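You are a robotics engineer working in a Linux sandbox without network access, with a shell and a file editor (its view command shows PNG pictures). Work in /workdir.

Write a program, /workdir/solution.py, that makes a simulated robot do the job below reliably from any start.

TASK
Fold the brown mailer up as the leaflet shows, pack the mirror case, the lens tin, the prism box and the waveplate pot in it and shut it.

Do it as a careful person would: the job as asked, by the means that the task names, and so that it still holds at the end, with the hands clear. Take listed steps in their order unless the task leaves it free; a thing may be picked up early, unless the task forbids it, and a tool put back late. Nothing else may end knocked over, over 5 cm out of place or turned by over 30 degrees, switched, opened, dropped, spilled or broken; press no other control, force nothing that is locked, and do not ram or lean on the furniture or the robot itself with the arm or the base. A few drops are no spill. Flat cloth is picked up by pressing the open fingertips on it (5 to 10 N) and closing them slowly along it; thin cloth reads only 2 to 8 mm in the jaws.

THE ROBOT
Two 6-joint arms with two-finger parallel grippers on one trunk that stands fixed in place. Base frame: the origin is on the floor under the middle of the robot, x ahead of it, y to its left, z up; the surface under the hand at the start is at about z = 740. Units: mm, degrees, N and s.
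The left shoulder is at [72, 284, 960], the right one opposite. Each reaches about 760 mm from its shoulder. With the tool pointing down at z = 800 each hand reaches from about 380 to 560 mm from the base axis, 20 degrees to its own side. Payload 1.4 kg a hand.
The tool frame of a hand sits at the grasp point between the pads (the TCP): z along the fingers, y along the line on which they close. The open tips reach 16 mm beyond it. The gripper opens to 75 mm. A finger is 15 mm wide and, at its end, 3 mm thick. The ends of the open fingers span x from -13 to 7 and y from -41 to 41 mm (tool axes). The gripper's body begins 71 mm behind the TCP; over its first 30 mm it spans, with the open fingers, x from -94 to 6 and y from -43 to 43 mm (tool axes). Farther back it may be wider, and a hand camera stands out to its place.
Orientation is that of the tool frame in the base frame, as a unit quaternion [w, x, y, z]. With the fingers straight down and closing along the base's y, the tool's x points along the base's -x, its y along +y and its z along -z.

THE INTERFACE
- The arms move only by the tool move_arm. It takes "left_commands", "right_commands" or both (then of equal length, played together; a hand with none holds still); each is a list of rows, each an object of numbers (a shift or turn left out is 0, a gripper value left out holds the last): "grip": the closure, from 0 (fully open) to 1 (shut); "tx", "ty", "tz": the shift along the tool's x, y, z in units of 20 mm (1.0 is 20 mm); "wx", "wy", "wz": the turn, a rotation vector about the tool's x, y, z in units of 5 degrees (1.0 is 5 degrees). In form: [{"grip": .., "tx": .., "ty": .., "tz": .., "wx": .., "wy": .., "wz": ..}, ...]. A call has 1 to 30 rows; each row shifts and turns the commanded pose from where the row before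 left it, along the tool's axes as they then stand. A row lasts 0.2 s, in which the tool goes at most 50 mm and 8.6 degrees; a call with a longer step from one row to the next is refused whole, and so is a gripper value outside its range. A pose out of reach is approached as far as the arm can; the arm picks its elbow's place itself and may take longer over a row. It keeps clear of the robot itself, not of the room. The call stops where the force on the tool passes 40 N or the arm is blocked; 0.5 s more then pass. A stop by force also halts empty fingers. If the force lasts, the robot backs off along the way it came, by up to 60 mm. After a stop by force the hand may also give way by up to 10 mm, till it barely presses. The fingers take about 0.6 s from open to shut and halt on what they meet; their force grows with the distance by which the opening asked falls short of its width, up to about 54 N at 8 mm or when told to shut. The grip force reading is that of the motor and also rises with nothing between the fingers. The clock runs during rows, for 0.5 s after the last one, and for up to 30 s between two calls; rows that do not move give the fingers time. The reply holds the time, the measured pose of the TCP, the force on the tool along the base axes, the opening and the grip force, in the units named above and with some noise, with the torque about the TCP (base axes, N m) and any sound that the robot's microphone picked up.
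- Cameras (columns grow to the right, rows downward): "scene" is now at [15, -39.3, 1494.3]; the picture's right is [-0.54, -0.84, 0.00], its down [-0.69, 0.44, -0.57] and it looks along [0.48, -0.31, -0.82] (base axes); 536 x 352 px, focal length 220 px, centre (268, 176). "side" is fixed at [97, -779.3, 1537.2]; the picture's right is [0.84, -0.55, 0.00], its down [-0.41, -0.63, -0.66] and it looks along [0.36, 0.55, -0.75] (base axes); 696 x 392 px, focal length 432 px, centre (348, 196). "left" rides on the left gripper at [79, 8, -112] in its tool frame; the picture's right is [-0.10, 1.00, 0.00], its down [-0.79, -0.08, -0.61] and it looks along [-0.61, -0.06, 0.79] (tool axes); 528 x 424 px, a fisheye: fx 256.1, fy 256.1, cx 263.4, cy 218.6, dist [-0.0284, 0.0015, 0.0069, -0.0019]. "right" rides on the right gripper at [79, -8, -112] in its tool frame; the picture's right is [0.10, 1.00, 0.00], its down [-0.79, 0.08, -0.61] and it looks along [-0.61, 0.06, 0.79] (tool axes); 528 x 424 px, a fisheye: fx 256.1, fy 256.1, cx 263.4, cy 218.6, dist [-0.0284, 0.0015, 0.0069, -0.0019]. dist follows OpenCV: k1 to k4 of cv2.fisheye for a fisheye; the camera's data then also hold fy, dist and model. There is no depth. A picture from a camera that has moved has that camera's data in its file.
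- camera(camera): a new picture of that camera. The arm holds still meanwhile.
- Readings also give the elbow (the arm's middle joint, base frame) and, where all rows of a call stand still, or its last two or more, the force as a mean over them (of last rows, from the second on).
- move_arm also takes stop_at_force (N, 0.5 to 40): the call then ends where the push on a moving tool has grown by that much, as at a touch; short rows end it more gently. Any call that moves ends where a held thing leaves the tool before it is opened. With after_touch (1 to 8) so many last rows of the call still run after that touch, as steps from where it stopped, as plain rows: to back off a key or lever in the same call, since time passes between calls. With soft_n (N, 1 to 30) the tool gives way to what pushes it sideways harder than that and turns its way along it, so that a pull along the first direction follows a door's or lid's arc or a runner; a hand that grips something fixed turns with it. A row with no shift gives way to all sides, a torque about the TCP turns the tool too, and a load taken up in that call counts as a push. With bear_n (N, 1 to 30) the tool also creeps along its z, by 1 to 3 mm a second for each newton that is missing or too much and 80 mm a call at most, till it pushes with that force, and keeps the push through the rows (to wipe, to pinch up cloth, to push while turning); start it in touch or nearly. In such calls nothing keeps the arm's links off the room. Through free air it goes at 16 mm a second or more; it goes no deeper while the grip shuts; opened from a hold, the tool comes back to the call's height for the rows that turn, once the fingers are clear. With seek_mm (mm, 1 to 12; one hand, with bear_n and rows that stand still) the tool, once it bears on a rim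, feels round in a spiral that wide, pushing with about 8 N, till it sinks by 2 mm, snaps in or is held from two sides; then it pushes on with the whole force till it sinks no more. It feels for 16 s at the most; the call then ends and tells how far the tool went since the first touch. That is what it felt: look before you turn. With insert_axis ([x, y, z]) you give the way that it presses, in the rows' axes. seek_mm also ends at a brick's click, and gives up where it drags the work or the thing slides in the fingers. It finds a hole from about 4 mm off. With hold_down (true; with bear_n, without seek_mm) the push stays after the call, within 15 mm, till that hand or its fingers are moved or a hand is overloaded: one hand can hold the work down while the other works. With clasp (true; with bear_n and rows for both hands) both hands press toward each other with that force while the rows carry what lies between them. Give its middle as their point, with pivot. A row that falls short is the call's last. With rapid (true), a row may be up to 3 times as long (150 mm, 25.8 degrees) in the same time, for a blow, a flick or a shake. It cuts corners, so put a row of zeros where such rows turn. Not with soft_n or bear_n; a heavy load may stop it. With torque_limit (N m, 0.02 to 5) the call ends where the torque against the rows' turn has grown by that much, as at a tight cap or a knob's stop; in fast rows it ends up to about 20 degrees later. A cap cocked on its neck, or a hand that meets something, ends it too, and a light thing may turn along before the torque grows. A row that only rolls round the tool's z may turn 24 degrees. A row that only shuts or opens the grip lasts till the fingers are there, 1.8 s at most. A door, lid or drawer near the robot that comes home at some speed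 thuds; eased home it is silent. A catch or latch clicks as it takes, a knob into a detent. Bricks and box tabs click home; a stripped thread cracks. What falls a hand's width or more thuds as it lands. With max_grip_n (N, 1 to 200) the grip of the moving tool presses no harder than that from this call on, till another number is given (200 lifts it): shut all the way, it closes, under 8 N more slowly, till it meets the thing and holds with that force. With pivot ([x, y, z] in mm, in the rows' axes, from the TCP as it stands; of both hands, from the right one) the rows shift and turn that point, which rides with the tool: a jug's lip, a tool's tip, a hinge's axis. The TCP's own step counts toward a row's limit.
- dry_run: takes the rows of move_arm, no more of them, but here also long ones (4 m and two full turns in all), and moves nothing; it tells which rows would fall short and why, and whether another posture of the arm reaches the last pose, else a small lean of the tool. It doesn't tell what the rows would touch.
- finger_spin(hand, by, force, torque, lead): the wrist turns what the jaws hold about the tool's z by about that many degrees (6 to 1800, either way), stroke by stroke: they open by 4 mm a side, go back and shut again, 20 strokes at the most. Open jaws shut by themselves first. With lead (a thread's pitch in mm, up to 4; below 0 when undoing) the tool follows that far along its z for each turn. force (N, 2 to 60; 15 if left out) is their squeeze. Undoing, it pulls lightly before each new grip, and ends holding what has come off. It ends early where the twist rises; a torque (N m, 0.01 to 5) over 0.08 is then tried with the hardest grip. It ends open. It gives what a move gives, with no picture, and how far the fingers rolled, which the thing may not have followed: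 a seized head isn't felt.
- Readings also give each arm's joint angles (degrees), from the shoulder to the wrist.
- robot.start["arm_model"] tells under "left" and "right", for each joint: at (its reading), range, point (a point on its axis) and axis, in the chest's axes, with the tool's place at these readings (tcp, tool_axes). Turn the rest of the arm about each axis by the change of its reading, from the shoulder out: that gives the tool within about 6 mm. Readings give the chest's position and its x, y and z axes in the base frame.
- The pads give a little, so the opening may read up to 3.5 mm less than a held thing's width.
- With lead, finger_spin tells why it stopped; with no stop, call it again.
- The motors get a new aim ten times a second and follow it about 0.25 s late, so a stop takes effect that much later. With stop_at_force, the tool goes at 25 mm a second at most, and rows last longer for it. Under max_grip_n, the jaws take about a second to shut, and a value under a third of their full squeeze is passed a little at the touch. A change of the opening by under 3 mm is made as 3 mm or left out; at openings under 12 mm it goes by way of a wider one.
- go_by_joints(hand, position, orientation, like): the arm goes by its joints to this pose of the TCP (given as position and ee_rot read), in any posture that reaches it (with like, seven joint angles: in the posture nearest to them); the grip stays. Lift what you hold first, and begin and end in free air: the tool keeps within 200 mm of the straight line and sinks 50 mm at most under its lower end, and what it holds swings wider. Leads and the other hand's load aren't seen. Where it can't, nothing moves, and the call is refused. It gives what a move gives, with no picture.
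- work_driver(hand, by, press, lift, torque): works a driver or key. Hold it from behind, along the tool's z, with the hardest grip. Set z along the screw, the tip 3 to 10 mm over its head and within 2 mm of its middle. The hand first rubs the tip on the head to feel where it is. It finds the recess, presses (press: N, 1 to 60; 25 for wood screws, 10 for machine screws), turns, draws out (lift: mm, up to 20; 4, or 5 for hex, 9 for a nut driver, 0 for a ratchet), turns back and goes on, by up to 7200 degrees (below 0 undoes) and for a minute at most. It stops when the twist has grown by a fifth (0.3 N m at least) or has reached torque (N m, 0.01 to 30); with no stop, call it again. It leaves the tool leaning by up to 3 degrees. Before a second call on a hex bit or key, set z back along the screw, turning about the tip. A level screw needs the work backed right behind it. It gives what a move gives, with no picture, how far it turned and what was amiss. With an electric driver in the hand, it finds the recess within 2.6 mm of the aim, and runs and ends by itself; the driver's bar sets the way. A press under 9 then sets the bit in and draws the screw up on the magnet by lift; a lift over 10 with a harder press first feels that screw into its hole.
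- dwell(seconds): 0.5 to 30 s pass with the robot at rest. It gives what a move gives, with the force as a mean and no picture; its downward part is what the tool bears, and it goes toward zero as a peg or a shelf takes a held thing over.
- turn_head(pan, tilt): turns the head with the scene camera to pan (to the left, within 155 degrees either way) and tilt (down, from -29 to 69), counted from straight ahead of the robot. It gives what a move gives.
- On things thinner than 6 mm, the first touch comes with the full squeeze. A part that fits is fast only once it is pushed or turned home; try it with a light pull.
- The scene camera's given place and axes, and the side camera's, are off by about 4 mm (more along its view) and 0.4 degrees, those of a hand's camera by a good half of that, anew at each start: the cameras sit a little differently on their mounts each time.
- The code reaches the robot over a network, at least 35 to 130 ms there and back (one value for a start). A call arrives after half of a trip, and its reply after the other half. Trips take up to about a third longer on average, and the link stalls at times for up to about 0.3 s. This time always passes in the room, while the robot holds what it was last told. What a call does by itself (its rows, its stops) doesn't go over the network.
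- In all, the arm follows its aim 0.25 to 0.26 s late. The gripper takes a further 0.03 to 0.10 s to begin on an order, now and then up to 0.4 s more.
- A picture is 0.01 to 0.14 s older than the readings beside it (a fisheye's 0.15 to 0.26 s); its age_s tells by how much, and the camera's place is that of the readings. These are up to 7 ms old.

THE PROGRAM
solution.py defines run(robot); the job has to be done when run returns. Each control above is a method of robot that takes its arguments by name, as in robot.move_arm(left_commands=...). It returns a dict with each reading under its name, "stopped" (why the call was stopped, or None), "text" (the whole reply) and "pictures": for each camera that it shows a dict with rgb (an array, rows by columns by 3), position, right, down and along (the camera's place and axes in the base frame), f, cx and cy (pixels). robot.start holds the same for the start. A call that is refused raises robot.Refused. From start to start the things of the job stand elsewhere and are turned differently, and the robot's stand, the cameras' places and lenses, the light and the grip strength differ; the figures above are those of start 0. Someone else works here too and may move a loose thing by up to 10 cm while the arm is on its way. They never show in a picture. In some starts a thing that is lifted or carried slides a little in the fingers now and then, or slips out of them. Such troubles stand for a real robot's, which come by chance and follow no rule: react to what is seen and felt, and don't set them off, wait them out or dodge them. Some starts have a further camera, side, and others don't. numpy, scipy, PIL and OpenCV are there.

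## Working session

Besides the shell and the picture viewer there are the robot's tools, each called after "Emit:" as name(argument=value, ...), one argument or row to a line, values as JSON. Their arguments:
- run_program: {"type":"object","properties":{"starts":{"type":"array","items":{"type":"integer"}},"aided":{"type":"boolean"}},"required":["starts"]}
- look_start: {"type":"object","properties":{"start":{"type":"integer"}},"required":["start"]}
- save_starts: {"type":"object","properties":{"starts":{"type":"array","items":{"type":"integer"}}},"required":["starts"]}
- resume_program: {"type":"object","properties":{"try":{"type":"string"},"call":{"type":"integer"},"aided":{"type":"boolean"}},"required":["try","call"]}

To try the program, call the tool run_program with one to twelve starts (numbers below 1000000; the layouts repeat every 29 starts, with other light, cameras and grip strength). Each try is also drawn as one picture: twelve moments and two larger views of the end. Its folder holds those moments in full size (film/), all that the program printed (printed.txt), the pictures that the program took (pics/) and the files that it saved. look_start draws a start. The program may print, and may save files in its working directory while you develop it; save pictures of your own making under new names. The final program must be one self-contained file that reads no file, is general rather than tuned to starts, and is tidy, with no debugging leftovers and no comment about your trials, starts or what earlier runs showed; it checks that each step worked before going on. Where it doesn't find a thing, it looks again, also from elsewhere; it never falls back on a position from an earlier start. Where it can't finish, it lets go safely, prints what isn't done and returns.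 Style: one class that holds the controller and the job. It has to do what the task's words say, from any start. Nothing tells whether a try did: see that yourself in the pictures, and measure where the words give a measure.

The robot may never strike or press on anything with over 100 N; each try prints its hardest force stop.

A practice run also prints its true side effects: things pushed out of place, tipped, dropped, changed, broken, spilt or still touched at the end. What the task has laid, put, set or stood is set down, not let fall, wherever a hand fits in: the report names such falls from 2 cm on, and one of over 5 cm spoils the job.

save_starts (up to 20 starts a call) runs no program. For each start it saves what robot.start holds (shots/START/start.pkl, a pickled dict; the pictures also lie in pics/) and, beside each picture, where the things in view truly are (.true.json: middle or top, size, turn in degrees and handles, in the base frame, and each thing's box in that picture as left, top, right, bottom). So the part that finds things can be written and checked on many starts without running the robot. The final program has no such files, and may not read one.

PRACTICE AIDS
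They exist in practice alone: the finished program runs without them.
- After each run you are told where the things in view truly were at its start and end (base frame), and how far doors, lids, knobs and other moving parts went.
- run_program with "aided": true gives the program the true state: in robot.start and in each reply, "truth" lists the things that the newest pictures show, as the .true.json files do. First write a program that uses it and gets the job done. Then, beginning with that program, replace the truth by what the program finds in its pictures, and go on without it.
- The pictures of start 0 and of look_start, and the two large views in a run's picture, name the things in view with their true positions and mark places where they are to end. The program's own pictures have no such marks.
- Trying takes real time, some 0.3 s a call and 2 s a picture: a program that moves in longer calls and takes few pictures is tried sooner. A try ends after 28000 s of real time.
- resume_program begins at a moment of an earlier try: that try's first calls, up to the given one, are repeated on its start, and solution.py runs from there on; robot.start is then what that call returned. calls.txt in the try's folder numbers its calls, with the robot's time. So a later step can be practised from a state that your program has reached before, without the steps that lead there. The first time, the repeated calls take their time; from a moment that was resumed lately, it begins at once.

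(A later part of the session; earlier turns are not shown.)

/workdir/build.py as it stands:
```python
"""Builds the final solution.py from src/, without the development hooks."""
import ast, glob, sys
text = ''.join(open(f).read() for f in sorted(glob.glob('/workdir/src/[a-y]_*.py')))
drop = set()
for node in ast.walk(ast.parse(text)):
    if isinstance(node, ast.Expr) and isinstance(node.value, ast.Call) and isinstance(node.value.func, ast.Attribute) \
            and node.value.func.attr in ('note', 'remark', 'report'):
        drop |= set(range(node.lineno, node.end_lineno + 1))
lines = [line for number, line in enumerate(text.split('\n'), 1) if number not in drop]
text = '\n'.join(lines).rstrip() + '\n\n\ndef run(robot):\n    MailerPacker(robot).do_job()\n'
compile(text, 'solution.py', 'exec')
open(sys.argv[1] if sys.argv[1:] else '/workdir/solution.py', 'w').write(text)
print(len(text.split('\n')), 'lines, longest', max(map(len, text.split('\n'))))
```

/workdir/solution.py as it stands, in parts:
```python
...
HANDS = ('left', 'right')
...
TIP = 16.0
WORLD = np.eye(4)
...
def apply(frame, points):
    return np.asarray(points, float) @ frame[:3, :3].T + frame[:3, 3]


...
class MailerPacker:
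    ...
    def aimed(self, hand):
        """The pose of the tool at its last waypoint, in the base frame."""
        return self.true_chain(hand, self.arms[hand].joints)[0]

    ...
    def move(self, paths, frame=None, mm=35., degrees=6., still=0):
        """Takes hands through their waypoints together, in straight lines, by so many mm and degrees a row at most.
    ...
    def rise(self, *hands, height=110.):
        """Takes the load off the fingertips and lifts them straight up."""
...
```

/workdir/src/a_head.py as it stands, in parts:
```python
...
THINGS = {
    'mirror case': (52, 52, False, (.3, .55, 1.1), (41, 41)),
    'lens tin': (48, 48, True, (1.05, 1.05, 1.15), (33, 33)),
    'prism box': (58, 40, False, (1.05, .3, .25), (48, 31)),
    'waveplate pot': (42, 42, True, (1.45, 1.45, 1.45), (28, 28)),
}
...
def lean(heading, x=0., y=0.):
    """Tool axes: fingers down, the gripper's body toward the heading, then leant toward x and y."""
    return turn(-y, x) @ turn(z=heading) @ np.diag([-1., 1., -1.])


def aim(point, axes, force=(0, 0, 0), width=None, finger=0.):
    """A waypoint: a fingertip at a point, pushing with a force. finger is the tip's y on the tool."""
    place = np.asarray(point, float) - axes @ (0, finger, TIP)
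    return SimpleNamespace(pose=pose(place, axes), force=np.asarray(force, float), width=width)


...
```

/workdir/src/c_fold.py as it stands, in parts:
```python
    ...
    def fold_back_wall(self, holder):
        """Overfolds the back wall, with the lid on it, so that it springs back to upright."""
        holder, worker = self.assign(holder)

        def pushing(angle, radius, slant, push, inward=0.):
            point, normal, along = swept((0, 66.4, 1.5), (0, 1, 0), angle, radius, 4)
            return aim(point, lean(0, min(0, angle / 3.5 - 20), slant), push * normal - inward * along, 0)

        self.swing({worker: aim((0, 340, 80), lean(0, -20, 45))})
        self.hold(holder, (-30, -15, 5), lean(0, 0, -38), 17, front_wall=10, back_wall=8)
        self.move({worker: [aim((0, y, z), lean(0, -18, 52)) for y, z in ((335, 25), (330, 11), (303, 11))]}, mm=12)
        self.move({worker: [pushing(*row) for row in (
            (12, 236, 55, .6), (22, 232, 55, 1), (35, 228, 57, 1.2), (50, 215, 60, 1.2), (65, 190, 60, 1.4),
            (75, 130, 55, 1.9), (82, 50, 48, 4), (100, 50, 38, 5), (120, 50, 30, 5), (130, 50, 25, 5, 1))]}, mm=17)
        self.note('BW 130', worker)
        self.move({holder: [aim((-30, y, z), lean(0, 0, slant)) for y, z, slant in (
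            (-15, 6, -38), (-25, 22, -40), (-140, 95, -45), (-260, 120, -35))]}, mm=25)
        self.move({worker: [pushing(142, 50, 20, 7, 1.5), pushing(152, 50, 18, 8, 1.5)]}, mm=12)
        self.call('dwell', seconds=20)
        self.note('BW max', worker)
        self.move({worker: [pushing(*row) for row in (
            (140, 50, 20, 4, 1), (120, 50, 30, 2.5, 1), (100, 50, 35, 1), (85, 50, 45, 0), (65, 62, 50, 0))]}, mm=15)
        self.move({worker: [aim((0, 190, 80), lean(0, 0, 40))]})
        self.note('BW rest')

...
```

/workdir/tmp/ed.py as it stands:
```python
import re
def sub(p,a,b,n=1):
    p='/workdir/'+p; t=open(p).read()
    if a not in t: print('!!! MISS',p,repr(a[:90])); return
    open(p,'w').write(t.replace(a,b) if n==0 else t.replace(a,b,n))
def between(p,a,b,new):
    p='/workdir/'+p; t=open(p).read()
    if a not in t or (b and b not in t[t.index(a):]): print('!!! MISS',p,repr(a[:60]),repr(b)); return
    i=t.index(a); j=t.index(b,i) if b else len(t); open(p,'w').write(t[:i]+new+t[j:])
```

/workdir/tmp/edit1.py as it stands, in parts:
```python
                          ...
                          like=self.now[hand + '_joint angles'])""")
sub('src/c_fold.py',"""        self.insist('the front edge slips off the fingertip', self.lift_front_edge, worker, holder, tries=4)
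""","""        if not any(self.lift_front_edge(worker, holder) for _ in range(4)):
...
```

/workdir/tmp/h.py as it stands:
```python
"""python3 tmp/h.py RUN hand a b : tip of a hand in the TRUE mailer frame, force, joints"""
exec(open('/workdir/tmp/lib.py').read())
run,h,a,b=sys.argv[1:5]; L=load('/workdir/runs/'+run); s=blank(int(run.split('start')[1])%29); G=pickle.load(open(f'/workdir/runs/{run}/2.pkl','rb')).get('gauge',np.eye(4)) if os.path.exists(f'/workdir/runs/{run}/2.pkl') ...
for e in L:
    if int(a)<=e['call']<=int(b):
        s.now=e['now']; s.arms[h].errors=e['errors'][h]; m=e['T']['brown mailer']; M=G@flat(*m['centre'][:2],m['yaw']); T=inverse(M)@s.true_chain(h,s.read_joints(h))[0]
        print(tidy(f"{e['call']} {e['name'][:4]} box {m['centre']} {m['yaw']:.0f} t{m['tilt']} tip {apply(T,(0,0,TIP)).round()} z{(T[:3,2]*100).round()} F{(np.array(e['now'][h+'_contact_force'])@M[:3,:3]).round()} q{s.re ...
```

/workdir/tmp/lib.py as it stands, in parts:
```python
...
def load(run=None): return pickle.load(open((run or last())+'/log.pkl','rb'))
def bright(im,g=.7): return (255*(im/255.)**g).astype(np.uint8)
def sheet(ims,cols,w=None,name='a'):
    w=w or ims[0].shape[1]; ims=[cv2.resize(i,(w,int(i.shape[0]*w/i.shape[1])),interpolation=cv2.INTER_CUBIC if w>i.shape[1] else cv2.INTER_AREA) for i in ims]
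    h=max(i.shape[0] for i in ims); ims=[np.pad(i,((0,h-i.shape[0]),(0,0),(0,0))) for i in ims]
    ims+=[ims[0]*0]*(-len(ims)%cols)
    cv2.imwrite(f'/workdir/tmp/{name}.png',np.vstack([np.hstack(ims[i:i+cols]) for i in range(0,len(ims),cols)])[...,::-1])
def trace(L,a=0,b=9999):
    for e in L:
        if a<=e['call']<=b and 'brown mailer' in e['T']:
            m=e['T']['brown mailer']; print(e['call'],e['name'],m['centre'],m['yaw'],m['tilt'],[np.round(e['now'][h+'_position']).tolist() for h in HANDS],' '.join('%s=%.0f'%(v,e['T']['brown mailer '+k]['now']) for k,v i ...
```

```bash
cd /workdir; sed -n 1,60p runs/086_start224/notes.txt | awk '/== state 2/{f=1} f' | head -14 | cut -c1-200; python3 tmp/h.py 086_start224 right 160 205 | grep -v "go_b\|came" | cut -c1-150; python3 tmp/h.py 086_start224 left 160 186 | grep -v "go_b\|came"| cut -c1-150; python3 - <<'E'
exec(open('/workdir/tmp/lib.py').read())
trace(load('/workdir/runs/086_start224'),182,206)
E
```

```text
== state 2 lay the blank out call 133
 fit 0.95 #137 d=-0,0,0
edge #140 d=1,0,0 | r [-37 -114 6] e[-2 0 1] F[-3 -9 7] w30.2
lift #143 d=1,1,0 tilt 7 FW=2 BW=7 | r [-38 -113 30] e[-3 0 -1] F[-1 -8 -1] w30.6
edge #145 d=1,1,0 BW=0 | r [-35 -114 6] e[0 0 1] F[-2 -8 7] w30.2
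lift #151 d=0,9,-1 tilt 29 FW=9 BW=29 | r [-35 -84 104] e[0 -2 -3] F[0 -9 2] w30.6
floor held #156 d=1,2,0 FW=13 BW=8 LT=-2 | l [-43 5 6] e[2 -5 1] F[2 -1 21] w0.0 | r [37 -118 2] e[2 -4 -5] F[1 -1 -2] w0.0
hook #157 d=1,2,0 FW=62 | r [35 -90 42] e[0 -2 -7] F[1 -5 -5] w0.0
 fit 0.85 w789/913/895/778/906/907 FW~38(28) BW~2(8) #161 d=-6,2,-1 tilt 8 FW=28
== state 3 loosen the walls call 161
MISHAP stand the back wall up: INJECTED hold:733 fold_back_wall:884 act:1953 (stop) #166 d=-6,1,-1 tilt 1
 fit 0.93 w14611/785/634 FW~30(28) BW~4(7) LID~2(-1) #178 d=0,0,0 tilt 1
RETRY stand the back wall up #178
 fit 0.92 FW~33(28) BW~5(7) #183 d=0,1,-0
160 move box [397, -35, 751] -11 t8 tip [33 -160 89] z[-1 82 -57] F[1 0 -2] q[-9 39 105 39 33 7]
162 move box [397, -35, 751] -11 t8 tip [34 -160 90] z[0 82 -57] F[0 0 0] q[-9 39 105 39 33 7]
163 move box [397, -35, 751] -11 t8 tip [-25 -15 124] z[-2 62 -78] F[1 0 0] q[20 26 108 31 55 39]
164 move box [397, -36, 748] -11 t6 tip [-24 -15 16] z[-1 62 -79] F[-1 -1 1] q[20 41 113 10 55 40]
165 move box [397, -36, 741] -11 t0 tip [-22 -17 3] z[0 60 -80] F[-3 -3 24] q[20 43 113 8 56 39]
166 move box [397, -36, 742] -11 t1 tip [-6 18 72] z[-1 78 -62] F[1 0 -1] q[19 38 112 4 45 44]
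167 move box [397, -36, 743] -11 t1 tip [-4 17 76] z[-1 79 -61] F[1 1 -1] q[18 38 112 3 44 44]
168 move box [397, -36, 743] -11 t1 tip [-5 -22 107] z[0 79 -61] F[2 1 -1] q[13 30 115 12 42 38]
169 move box [397, -36, 743] -11 t1 tip [-6 -58 132] z[-1 78 -62] F[1 -1 0] q[8 25 115 23 40 30]
170 move box [397, -36, 743] -11 t1 tip [-3 -71 174] z[0 79 -62] F[-1 1 -2] q[6 20 111 34 39 28]
171 move box [397, -36, 743] -11 t1 tip [-4 -71 174] z[0 79 -62] F[0 0 -2] q[6 20 111 34 39 28]
172 move box [397, -36, 743] -11 t1 tip [-4 -71 174] z[0 79 -62] F[0 0 -1] q[6 20 111 34 39 28]
173 move box [397, -36, 743] -11 t1 tip [-3 -71 174] z[0 79 -62] F[1 0 0] q[6 20 111 34 39 28]
174 move box [397, -36, 743] -11 t1 tip [-3 -71 174] z[0 79 -62] F[-1 0 0] q[6 20 111 34 39 28]
175 move box [397, -36, 743] -11 t1 tip [-48 -469 183] z[2 25 -97] F[-1 0 -1] q[-47 22 91 81 75 -16]
179 move box [397, -36, 743] -11 t1 tip [-64 -462 235] z[2 -1 -100] F[1 -1 0] q[-40 9 93 83 88 -8]
180 move box [397, -36, 743] -11 t1 tip [-33 -17 122] z[0 61 -79] F[0 0 1] q[20 24 111 29 56 40]
181 move box [397, -36, 743] -11 t1 tip [-31 -17 16] z[0 61 -79] F[0 0 1] q[20 40 116 8 56 41]
182 move box [397, -36, 741] -11 t0 tip [-30 -20 3] z[1 60 -80] F[-3 -4 23] q[20 42 116 6 57 41]
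184 move box [397, -36, 741] -11 t0 tip [-30 -20 2] z[1 60 -80] F[-3 -3 23] q[20 42 116 6 57 40]
185 move box [393, -36, 747] -12 t3 tip [-30 -13 9] z[-3 64 -77] F[-1 1 1] q[20 42 116 5 54 41]
186 move box [392, -37, 741] -12 t0 tip [-26 -15 5] z[-1 62 -78] F[0 0 -1] q[20 42 116 5 56 41]
187 move box [392, -37, 741] -12 t0 tip [-26 -15 5] z[-1 62 -78] F[0 1 0] q[20 42 116 5 56 41]
188 move box [392, -37, 741] -12 t0 tip [-26 -15 5] z[-1 62 -78] F[1 0 0] q[20 42 116 5 56 41]
189 move box [392, -37, 741] -12 t0 tip [-26 -15 5] z[-1 62 -78] F[0 0 1] q[20 42 116 5 56 41]
190 move box [391, -37, 742] -12 t0 tip [-26 -18 5] z[-1 61 -79] F[1 0 -1] q[20 41 117 6 56 41]
191 move box [391, -38, 742] -12 t0 tip [-25 -47 42] z[-1 60 -80] F[1 0 -1] q[16 33 119 14 55 36]
192 move box [391, -38, 743] -12 t2 tip [-26 -75 77] z[-1 60 -80] F[0 0 0] q[12 26 120 23 54 31]
193 move box [391, -38, 743] -12 t2 tip [-25 -74 118] z[0 61 -79] F[-2 0 -1] q[12 20 118 31 54 31]
194 move box [391, -38, 743] -12 t1 tip [-60 -451 247] z[3 -5 -100] F[1 0 0] q[-38 5 95 84 90 -6]
198 move box [391, -38, 743] -12 t1 tip [-57 -456 235] z[0 -1 -100] F[-1 1 0] q[-40 9 94 83 88 -7]
199 move box [391, -38, 743] -12 t1 tip [-31 -16 124] z[-2 61 -79] F[-1 0 1] q[20 23 111 29 56 41]
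200 move box [391, -38, 743] -12 t1 tip [-30 -16 15] z[-1 61 -79] F[0 -1 1] q[20 39 117 7 56 41]
201 move box [391, -38, 741] -12 t0 tip [-29 -19 3] z[0 60 -80] F[-3 -3 23] q[20 41 118 5 57 41]
203 move box [391, -38, 741] -12 t0 tip [-29 -19 3] z[0 60 -80] F[-2 -3 23] q[20 41 118 5 57 41]
204 move box [392, -37, 741] -12 t0 tip [-29 -19 3] z[0 61 -79] F[-2 -3 21] q[20 41 118 4 56 41]
205 move box [392, -37, 741] -12 t0 tip [-29 -19 3] z[0 61 -79] F[-2 -2 21] q[20 41 118 4 56 41]
160 move box [397, -35, 751] -11 t8 tip [-48 8 57] z[0 -17 -99] F[-1 0 -2] q[43 44 81 47 83 31]
162 move box [397, -35, 751] -11 t8 tip [-1 339 79] z[31 -68 -66] F[-1 0 1] q[-17 46 86 52 43 -30]
163 move box [397, -35, 751] -11 t8 tip [-1 339 78] z[31 -69 -66] F[0 0 1] q[-17 46 86 51 43 -30]
164 move box [397, -36, 748] -11 t6 tip [-2 340 78] z[31 -69 -66] F[-1 0 0] q[-17 46 86 51 43 -30]
165 move box [397, -36, 741] -11 t0 tip [-2 340 78] z[31 -69 -66] F[0 -1 1] q[-17 46 86 51 43 -30]
166 move box [397, -36, 742] -11 t1 tip [-1 341 78] z[31 -69 -66] F[1 0 0] q[-17 46 86 51 43 -30]
167 move box [397, -36, 743] -11 t1 tip [-1 341 78] z[31 -69 -66] F[1 0 0] q[-17 46 86 51 43 -30]
168 move box [397, -36, 743] -11 t1 tip [-1 341 78] z[31 -68 -66] F[1 0 -1] q[-17 46 86 51 43 -30]
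169 move box [397, -36, 743] -11 t1 tip [-1 341 78] z[31 -68 -66] F[0 0 0] q[-17 46 86 51 43 -30]
170 move box [397, -36, 743] -11 t1 tip [-1 341 78] z[31 -68 -66] F[0 0 0] q[-17 46 86 51 43 -30]
171 move box [397, -36, 743] -11 t1 tip [-1 342 79] z[31 -68 -66] F[0 -1 -1] q[-17 46 86 52 43 -31]
172 move box [397, -36, 743] -11 t1 tip [-18 375 109] z[31 -68 -66] F[0 0 -1] q[-22 45 80 64 44 -38]
173 move box [397, -36, 743] -11 t1 tip [-31 405 143] z[32 -68 -66] F[-1 -1 0] q[-26 45 71 76 45 -44]
174 move box [397, -36, 743] -11 t1 tip [-32 405 145] z[32 -68 -66] F[0 1 -2] q[-26 45 71 77 45 -44]
175 move box [397, -36, 743] -11 t1 tip [-255 464 232] z[1 2 -100] F[1 1 1] q[-42 1 100 75 92 -12]
179 move box [397, -36, 743] -11 t1 tip [-2 339 80] z[31 -69 -66] F[-1 -1 0] q[-17 45 86 52 43 -31]
180 move box [397, -36, 743] -11 t1 tip [-2 339 80] z[31 -69 -66] F[-1 0 0] q[-17 45 86 52 43 -31]
181 move box [397, -36, 743] -11 t1 tip [-2 339 80] z[31 -69 -66] F[-1 -1 1] q[-17 45 86 52 43 -31]
182 move box [397, -36, 741] -11 t0 tip [-2 339 80] z[31 -69 -66] F[-1 0 0] q[-17 45 86 52 43 -31]
184 move box [397, -36, 741] -11 t0 tip [4 326 31] z[32 -75 -59] F[-2 8 9] q[-17 54 86 45 38 -30]
185 move box [393, -36, 747] -12 t3 tip [1 296 53] z[29 -81 -51] F[3 2 0] q[-14 54 85 51 33 -28]
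186 move box [392, -37, 741] -12 t0 tip [1 301 48] z[29 -80 -53] F[-1 -1 0] q[-14 54 85 50 34 -30]
182 move_arm [397.0, -36.0, 741.0] -11.0 0 [[457.0, 310.0, 827.0], [365.0, -66.0, 754.0]] FW=28 BW=7 LID=-1 TK=0 LW=0 RW=0
183 camera [397.0, -36.0, 741.0] -11.0 0 [[457.0, 310.0, 827.0], [365.0, -66.0, 754.0]] FW=28 BW=7 LID=-1 TK=0 LW=0 RW=0
184 move_arm [397.0, -36.0, 741.0] -11.0 0 [[459.0, 296.0, 775.0], [365.0, -66.0, 754.0]] FW=28 BW=7 LID=-1 TK=0 LW=0 RW=0
185 move_arm [393.0, -36.0, 747.0] -12.0 3 [[451.0, 266.0, 796.0], [363.0, -60.0, 760.0]] FW=28 BW=5 LID=2 TK=25 LW=0 RW=0
186 move_arm [392.0, -37.0, 741.0] -12.0 0 [[451.0, 270.0, 791.0], [366.0, -63.0, 756.0]] FW=28 BW=8 LID=0 TK=8 LW=0 RW=0
187 move_arm [392.0, -37.0, 741.0] -12.0 0 [[444.0, 311.0, 814.0], [366.0, -63.0, 756.0]] FW=28 BW=8 LID=0 TK=8 LW=0 RW=0
188 move_arm [392.0, -37.0, 741.0] -12.0 0 [[441.0, 350.0, 839.0], [366.0, -63.0, 756.0]] FW=28 BW=8 LID=0 TK=8 LW=0 RW=0
189 move_arm [392.0, -37.0, 741.0] -12.0 0 [[437.0, 348.0, 856.0], [366.0, -63.0, 756.0]] FW=28 BW=8 LID=0 TK=8 LW=0 RW=0
190 move_arm [391.0, -37.0, 742.0] -12.0 0 [[437.0, 348.0, 856.0], [363.0, -66.0, 756.0]] FW=28 BW=8 LID=0 TK=8 LW=0 RW=0
191 move_arm [391.0, -38.0, 742.0] -12.0 0 [[437.0, 348.0, 856.0], [358.0, -94.0, 794.0]] FW=28 BW=7 LID=0 TK=8 LW=0 RW=0
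192 move_arm [391.0, -38.0, 743.0] -12.0 2 [[437.0, 348.0, 856.0], [351.0, -120.0, 831.0]] FW=28 BW=7 LID=-0 TK=8 LW=0 RW=0
193 move_arm [391.0, -38.0, 743.0] -12.0 2 [[437.0, 349.0, 856.0], [353.0, -119.0, 871.0]] FW=28 BW=7 LID=-0 TK=8 LW=0 RW=0
194 move_arm [391.0, -38.0, 743.0] -12.0 1 [[234.0, 480.0, 978.0], [244.0, -451.0, 1003.0]] FW=28 BW=7 LID=-0 TK=8 LW=0 RW=0
195 go_by_joints [391.0, -38.0, 743.0] -12.0 1 [[233.0, 478.0, 989.0], [244.0, -451.0, 1003.0]] FW=28 BW=7 LID=-0 TK=8 LW=0 RW=0
196 go_by_joints [391.0, -38.0, 743.0] -12.0 1 [[233.0, 478.0, 989.0], [246.0, -456.0, 992.0]] FW=28 BW=7 LID=-0 TK=8 LW=0 RW=0
197 camera [391.0, -38.0, 743.0] -12.0 1 [[233.0, 478.0, 989.0], [246.0, -456.0, 992.0]] FW=28 BW=7 LID=-0 TK=8 LW=0 RW=0
198 move_arm [391.0, -38.0, 743.0] -12.0 1 [[455.0, 311.0, 826.0], [246.0, -456.0, 992.0]] FW=28 BW=7 LID=-0 TK=8 LW=0 RW=0
199 move_arm [391.0, -38.0, 743.0] -12.0 1 [[455.0, 311.0, 826.0], [360.0, -65.0, 876.0]] FW=28 BW=7 LID=-0 TK=8 LW=0 RW=0
200 move_arm [391.0, -38.0, 743.0] -12.0 1 [[455.0, 311.0, 826.0], [360.0, -64.0, 766.0]] FW=28 BW=7 LID=-0 TK=8 LW=0 RW=0
201 move_arm [391.0, -38.0, 741.0] -12.0 0 [[455.0, 311.0, 826.0], [360.0, -67.0, 754.0]] FW=28 BW=7 LID=-0 TK=8 LW=0 RW=0
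202 camera [391.0, -38.0, 741.0] -12.0 0 [[455.0, 311.0, 826.0], [360.0, -67.0, 754.0]] FW=28 BW=7 LID=-0 TK=8 LW=0 RW=0
203 move_arm [391.0, -38.0, 741.0] -12.0 0 [[455.0, 295.0, 775.0], [360.0, -67.0, 754.0]] FW=28 BW=7 LID=-0 TK=8 LW=0 RW=0
204 move_arm [392.0, -37.0, 741.0] -12.0 0 [[395.0, -22.0, 831.0], [361.0, -66.0, 754.0]] FW=28 BW=43 LID=136 TK=-132 LW=-1 RW=-1
205 move_arm [392.0, -37.0, 741.0] -12.0 0 [[392.0, -38.0, 815.0], [361.0, -66.0, 754.0]] FW=28 BW=57 LID=137 TK=-137 LW=-2 RW=-2
206 move_arm [394.0, -18.0, 741.0] -12.0 0 [[393.0, -27.0, 807.0], [314.0, -292.0, 882.0]] FW=28 BW=66 LID=136 TK=-140 LW=-3 RW=-3
```

```bash
cd /workdir; cat > tmp/t1.py <<'E'
exec(open('/workdir/tmp/lib.py').read())
run='/workdir/runs/086_start224'
L=load(run); ims=[]
for c in (178,183):
    e=[e for e in L if e['call']==c][0]; ims.append(bright(e['reply']['pictures']['scene']['rgb']))
for e in L:
    if e['call'] in (184,185): print(e['call'],e['reply']['text'][:900]); print({k:v['centre'] for k,v in e['T'].items() if k in THINGS}); print(e['errors']['left'].round(1))
sheet(ims,1,1072)
E
python3 tmp/t1.py; grep "^cal" runs/086_start224/notes.txt; ls runs/086_start224/film runs/086_start224/pics | head -40
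```

```text
184 clock: 330.8
left_position: [459.4, 295.7, 775.3]
left_ee_rot: [0.133, 0.082, 0.894, -0.419]
left_contact_force: [-0.3, 8.7, 8.8]
left_torque: [0.42, 0.04, 0.04]
left_width: 74.9
left_finger_force: 0.0
left_joint angles: [-16.5, 54.3, 0.0, 85.8, 45.2, 38.0, -29.6]
left_elbow: [285.0, 367.1, 1114.0]
right_position: [365.0, -66.3, 753.5]
right_ee_rot: [-0.024, 0.128, 0.941, 0.312]
right_contact_force: [-3.8, -2.1, 23.2]
right_torque: [0.06, -0.19, -0.05]
right_width: 0.0
right_finger_force: 42.6
right_joint angles: [20.1, 41.6, 0.0, 116.4, 5.6, 57.0, 40.5]
right_elbow: [242.9, -232.7, 1157.0]
left joints allow a turn about the tool's z of: [90.0, -150.0]
chest position: [-0.4, 0.1, 960.1]
chest axes: [[1.0, 0.0, 0.0005], [0.0, 1.0, 0.0], [-0.0005, 0.0, 1.0]]
head pan, tilt: [-0.1, 59.9]
{'mirror case': [378.0, 432.0, 749.0], 'lens tin': [485.0, 413.0, 749.0], 'prism box': [395.0, -542.0, 749.0], 'waveplate pot': [493.0, -461.0, 749.0]}
[-0.5  0.1  0.7  2.1 -2.  -0.4  0.3 -0.5  0.1  0.6  1.8 -0.5 -4.7  0.1  0.2  0.1 13.1  2.7 -1.9]
185 clock: 332.0
left_position: [451.1, 266.3, 795.6]
left_ee_rot: [0.1, 0.066, 0.876, -0.467]
left_contact_force: [2.9, 1.3, 0.0]
left_torque: [-0.17, 0.42, 0.2]
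left_width: 2.2
left_finger_force: 56.0
left_joint angles: [-14.0, 54.1, 0.0, 85.0, 50.5, 33.4, -27.7]
left_elbow: [286.9, 356.8, 1114.8]
right_position: [363.2, -60.1, 760.3]
right_ee_rot: [-0.036, 0.128, 0.932, 0.337]
right_contact_force: [-0.5, 0.9, 1.3]
right_torque: [0.04, -0.06, 0.0]
right_width: 0.0
right_finger_force: 42.9
right_joint angles: [20.0, 41.7, 0.0, 116.4, 4.9, 53.6, 41.2]
right_elbow: [244.0, -233.0, 1157.0]
left joints allow a turn about the tool's z of: [90.0, -150.0]
chest position: [-0.0, 0.1, 960.1]
chest axes: [[1.0, 0.0, 0.0], [0.0, 1.0, 0.0], [0.0, 0.0, 1.0]]
head pan, tilt: [-0.1, 59.9]
stops so far: 1, the hardest at 40 N
stopped in row 4 (right hand): the force on the tool passed its limit at 40 N (th
{'mirror case': [378.0, 432.0, 749.0], 'lens tin': [485.0, 413.0, 749.0], 'prism box': [395.0, -542.0, 749.0], 'waveplate pot': [493.0, -461.0, 749.0]}
[-0.5  0.1  0.7  2.1 -2.  -0.4  0.3 -0.5  0.1  0.6  1.8 -0.5 -4.7  0.1  0.2  0.1 13.1  2.7 -1.9]
cal [array([-0.5, -0.1, 0.5, 2.1, -1.9, -0.4]), array([0.1, -0.1, 0 , -6.2, 2.3, -2.5])] eye [2.1 3.4 5.6 -0.3 0.2 0.5] gauge [-0.8 0.5 -0.8]
cal [array([-0.5, 0.1, 0.7, 2.1, -2 , -0.4]), array([0.1, 0.2, 0.1, -6.2, 2.1, -2.6])] eye [1.6 5 6.9 -0.2 0.2 0.5] gauge [0.3 1 -0.6]
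runs/086_start224/film:
00_0s.png
01_46s.png
02_76s.png
03_115s.png
04_169s.png
05_238s.png
06_346s.png
07_399s.png
08_450s.png
09_498s.png
10_545s.png
11_575s.png

runs/086_start224/pics:
000_left.json
000_left.png
000_right.json
000_right.png
000_scene.json
000_scene.png
000_side.json
000_side.png
006_scene.json
006_scene.png
007_scene.json
007_scene.png
010_left.json
010_left.png
012_left.json
012_left.png
015_left.json
015_left.png
017_left.json
017_left.png
022_right.json
022_right.png
025_right.json
025_right.png
027_right.json
```

View /workdir/tmp/a.png

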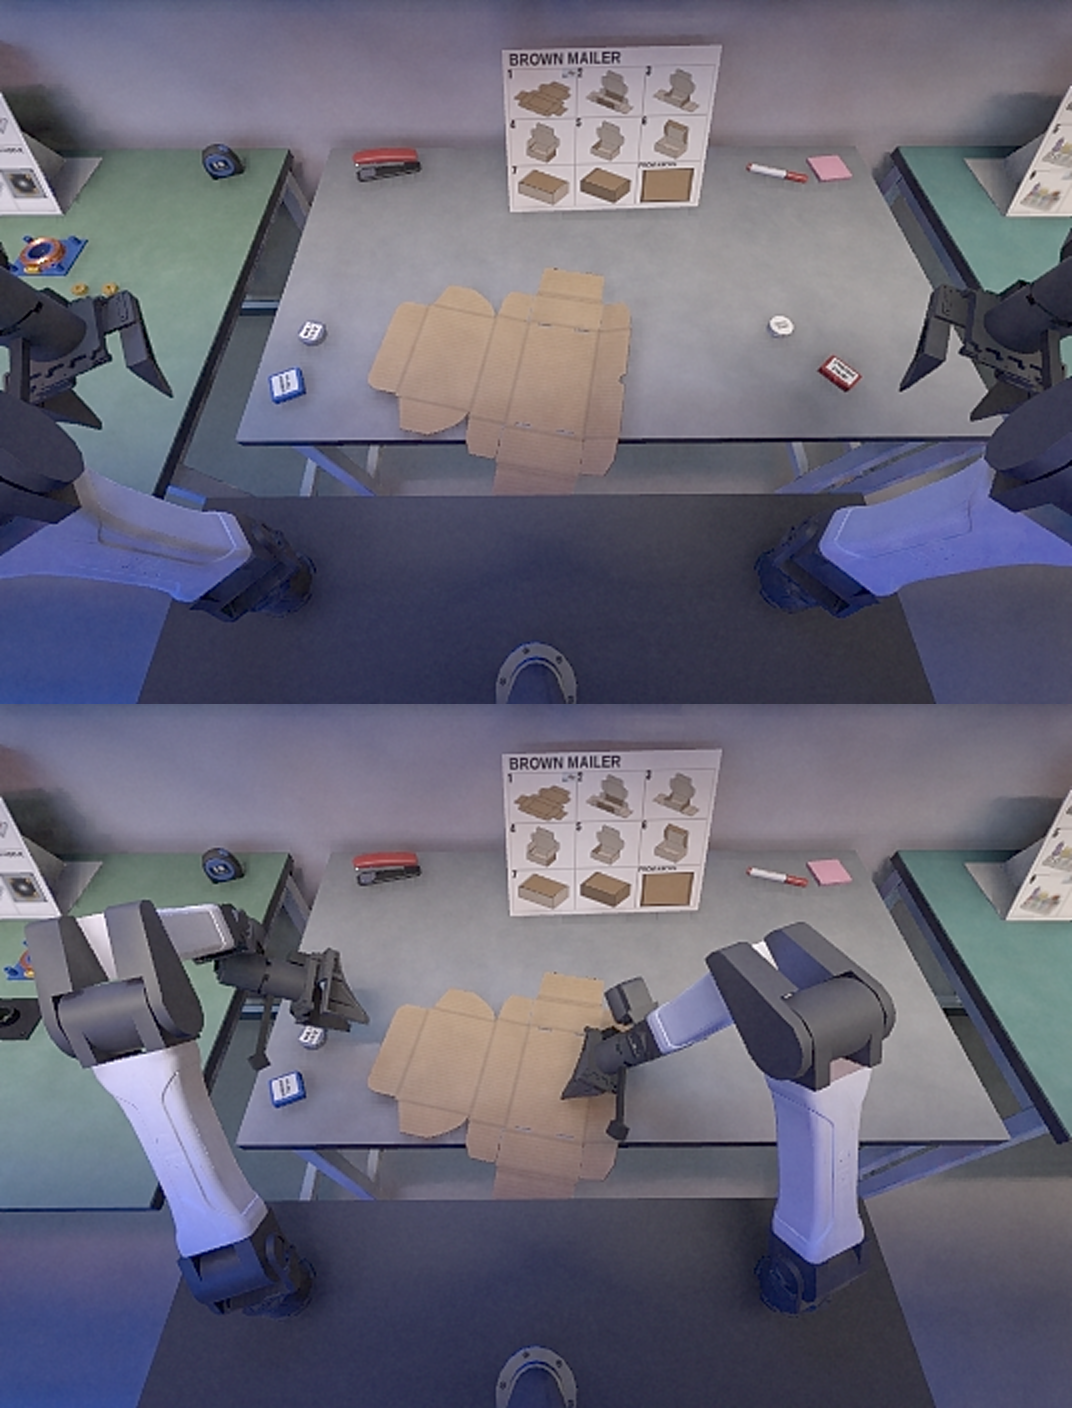

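```bash
cd /workdir; cat > tmp/e1.py <<'E'
exec(open('/workdir/tmp/ed.py').read())
sub('src/c_fold.py',"aim((0, 340, 80), lean(0, -20, 45))","aim((0, 340, 80), lean(0, -20, 45), width=0)")
E
python3 tmp/e1.py; grep -B5 -A8 ">> 366 stopped" runs/086_start220/notes.txt | cut -c1-200; python3 tmp/h.py 086_start220 left 362 372 | cut -c1-150; grep -B5 -A6 ">> 337 stopped" runs/086_start221/notes.txt | cut -c1-200; python3 tmp/h.py 086_start221 left 333 342 | cut -c1-150;  grep -B4 -A6 ">> 343 left" runs/086_start219/notes.txt | cut -c1-200
```

```text
T #357 d=1,0,0 LBE=89 LO=85 LT=94 LI=11 | l [102 -4 52] e[0 -3 -4] F[-1 0 3] w56.1
I #358 d=1,0,0 LO=89 LT=98 LI=49 | l [89 -1 18] e[-4 2 5] F[2 -1 2] w40.6
pinch 22.7 #360 d=1,0,0 LT=69 LI=111 | l [105 0 19] e[1 3 2] F[-2 2 1] w8.7
 >> 361 heard: click, click
MISHAP roll the left side in: INJECTED roll_side:1034 act:1953 #361 d=1,0,0 LT=81 LI=100
 >> 366 stopped in row 2 (left hand): the force on the tool passed its limit at 40 N (the readings are from after the stop); the commanded pose is now the measured one
 fit 0.92 w1003/2764/5092 LID~3(0) #373 d=1,1,0 BW=88 LI=97 RO=37
RETRY roll the left side in #373
 fit 0.92 w1006/2755/5085 LID~3(0) #374 d=1,1,0
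== state 11 roll the left side in call 374
 fit 0.92 LID~3(0) #375 d=1,1,0
pinch #378 d=-0,-1,0 | l [-67 -67 35] e[1 0 0] F[0 0 1] w2.2
 fit 0.93 #380 d=-1,2,0
T #384 d=-1,2,0 RBE=89 RO=84 RT=93 RI=13 | r [101 -5 54] e[0 -4 -2] F[1 0 4] w55.8
362 move box [400, 2, 742] -93 t0 tip [-107 -5 13] z[0 34 -94] F[-1 -1 26] q[31 33 114 16 98 28]
363 move box [400, 2, 742] -93 t0 tip [-107 -5 13] z[0 34 -94] F[0 -1 26] q[31 33 114 16 98 28]
364 move box [400, 2, 742] -93 t0 tip [-107 -5 13] z[0 34 -94] F[-1 -2 26] q[31 33 114 16 98 27]
365 move box [400, 2, 742] -93 t0 tip [-107 -5 13] z[0 34 -94] F[0 -1 25] q[31 33 114 16 98 27]
366 move box [400, 3, 741] -93 t0 tip [-109 -7 5] z[-2 33 -94] F[0 0 0] q[31 34 114 15 99 27]
367 move box [400, 4, 741] -93 t0 tip [-107 -28 49] z[-2 31 -95] F[-1 1 -1] q[32 25 115 24 99 29]
368 move box [400, 4, 741] -93 t0 tip [-104 -39 94] z[-1 32 -95] F[1 1 -1] q[33 18 114 32 99 31]
369 move box [400, 4, 741] -93 t0 tip [-104 -39 116] z[-1 32 -95] F[0 0 -1] q[33 16 111 37 99 30]
370 move box [400, 4, 741] -93 t0 tip [-458 -180 230] z[0 -3 -100] F[0 1 -1] q[-41 5 98 78 91 -11]
371 go_b box [400, 4, 741] -93 t0 tip [-459 -180 232] z[0 0 -100] F[-1 1 -1] q[-42 4 98 78 90 -12]
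372 go_b box [400, 4, 741] -93 t0 tip [-459 -180 232] z[0 0 -100] F[-1 1 -1] q[-42 4 98 78 90 -12]
I #327 d=1,-0,0 LFE=90 LO=89 LT=98 LI=49 | l [90 0 18] e[-3 3 5] F[2 -1 2] w40.7
 >> 328 stopped in row 3 (left hand): the held thing left the tool; the commanded pose is now the measured one
pinch 24.0 #331 d=1,1,0 LT=76 LI=104 | l [105 1 19] e[0 4 2] F[-1 1 0] w8.7
 >> 332 heard: click, click
MISHAP roll the left side in: INJECTED roll_side:1034 act:1953 #332 d=1,1,0 LT=80 LI=100
 >> 337 stopped in row 2 (left hand): the force on the tool passed its limit at 40 N (the readings are from after the stop); the commanded pose is now the measured one
 fit 0.93 w764/2541/4861 LID~0(-0) #344 d=-0,1,0 LT=82 LI=98 RO=38
RETRY roll the left side in #344
 fit 0.92 w786/2536/4870 LID~0(-0) #345 d=0,1,-0
== state 11 roll the left side in call 345
 fit 0.93 LID~0(-0) #346 d=0,1,-0
pinch #349 d=0,-1,0 | l [-63 -66 37] e[5 1 2] F[1 0 2] w2.3
333 move box [390, -4, 741] -91 t0 tip [-108 -6 13] z[-1 33 -94] F[-2 -2 26] q[33 32 115 16 100 31]
334 move box [390, -4, 741] -91 t0 tip [-108 -6 13] z[-1 33 -94] F[-1 -2 26] q[33 32 115 16 100 31]
335 move box [390, -4, 741] -91 t0 tip [-108 -6 13] z[-1 33 -94] F[-2 -2 27] q[33 32 115 16 100 31]
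336 move box [390, -4, 741] -91 t0 tip [-108 -6 13] z[-1 33 -94] F[-1 -3 26] q[33 32 115 16 100 31]
337 move box [389, -1, 741] -91 t0 tip [-108 -7 5] z[-2 33 -94] F[0 0 -1] q[33 33 115 15 101 31]
338 move box [389, -1, 741] -91 t0 tip [-106 -24 51] z[-1 33 -94] F[0 1 0] q[35 24 117 23 101 33]
339 move box [389, -1, 741] -91 t0 tip [-104 -39 95] z[0 33 -95] F[0 1 -1] q[36 16 116 32 101 34]
340 move box [389, -1, 741] -91 t0 tip [-104 -38 117] z[0 33 -94] F[-1 -1 0] q[36 14 113 37 101 34]
341 move box [389, -1, 741] -91 t0 tip [-467 -157 229] z[-1 -2 -100] F[0 -1 -1] q[-41 4 99 77 91 -11]
342 go_b box [389, -1, 741] -91 t0 tip [-467 -156 231] z[0 0 -100] F[1 0 -1] q[-41 4 99 77 90 -11]
 fit 0.87 w1925/1965 BW~88(88) #335 d=1,2,0 BW=88
== state 10 square the back wall call 335
T #339 d=1,2,0 LO=83 LT=92 LI=13 | l [102 -6 53] e[0 -5 -3] F[0 -1 3] w56.2
MISHAP roll the left side in: INJECTED roll_side:1022 act:1953 #340 d=1,2,0 LFE=90 LBE=90 LO=89 LT=98 LI=50
 >> 343 left hand out of reach, approached as far as the arm can: row 1 (row 1: the arm would meet the other arm; short by 5.0 mm and 0.0 degrees)
 >> 344 left hand out of reach, approached as far as the arm can: row 1 (row 1: the arm would meet the other arm; short by 9.0 mm and 1.0 degrees)
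 fit 0.84 w3517/2046/3420/3512/2067/3412 LID~-2(3) #352 d=1,0,0 FW=85 LBE=87 LO=38 LT=42 LI=18
RETRY roll the left side in #352
 fit 0.86 w2023/2045 FW~86(85) BW~85(88) LID~2(3) #353 d=0,1,-1
pinch #356 d=1,-1,0 FW=89 BW=83 RO=38 | r [-68 -67 35] e[0 0 0] F[0 0 2] w2.3
 fit 0.76 w2556/2602 FW~86(89) BW~83(83) #358 d=3,8,2
```

```bash
cd /workdir; cat > tmp/e1.py <<'E'
exec(open('/workdir/tmp/ed.py').read())
between('src/f_job.py','''        self.carrying = self.holder = None''','''            with suppress(RuntimeError):
                self.rise(hand, height=120)''','''        holder, self.holder, self.carrying = self.holder, None, None
        pinning = {hand: self.now[hand + '_width'] < .8 and self.now[hand + '_contact_force'][2] > 12 for hand in HANDS}
        for hand in sorted(HANDS, key=lambda hand: pinning[hand] or hand == holder):
            tool, width = self.aimed(hand), self.now[hand + '_width']
            wider = min(75, width + 30) if width > .8 else 0
            for back, opening in () if pinning[hand] else ((0, None), (2, wider), (50, wider), (95, wider)):
                with suppress(RuntimeError):
                    self.move({hand: [aim(apply(tool, (0, 0, TIP - back)), tool[:3, :3], width=opening)]}, WORLD,
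                              mm=15, still=2)
''')
E
python3 tmp/e1.py; sed -n '/def retreat/,/def attempt/p' src/f_job.py; python3 tmp/dry.py | cut -c1-160; cp -r src old/src_087; python3 build.py; python3 -m pyflakes solution.py 2>&1 | head; grep -n "note(\|remark(\|report(\|truth\|open(" solution.py
```

```text
    def retreat(self):
        """Sets down what is carried, lets go of the mailer, draws the fingers out of it and takes both hands home."""
        with suppress(RuntimeError):
            if self.carrying:
                self.take_back()
        holder, self.holder, self.carrying = self.holder, None, None
        pinning = {hand: self.now[hand + '_width'] < .8 and self.now[hand + '_contact_force'][2] > 12 for hand in HANDS}
        for hand in sorted(HANDS, key=lambda hand: pinning[hand] or hand == holder):
            tool, width = self.aimed(hand), self.now[hand + '_width']
            wider = min(75, width + 30) if width > .8 else 0
            for back, opening in () if pinning[hand] else ((0, None), (2, wider), (50, wider), (95, wider)):
                with suppress(RuntimeError):
                    self.move({hand: [aim(apply(tool, (0, 0, TIP - back)), tool[:3, :3], width=opening)]}, WORLD,
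                              mm=15, still=2)
            with suppress(RuntimeError):
                self.rise(hand, height=120)
        self.home()

    def attempt(self, purpose, action, check, *arguments):
    170 hold swing left risk 1.0 ends [101.   4.]
left time 5 236
    170 hold swing left risk 0.9 ends [105.   4.]
right time 5 236
   ('shut_lid', 1120, 'left', 4) [0.0, 81.0, 81.0] self.swing({worker: aim((200, 60, 280), lean(150, 40, 0), width=75)})
1819 lines, longest 120
python3.13: No module named pyflakes
```

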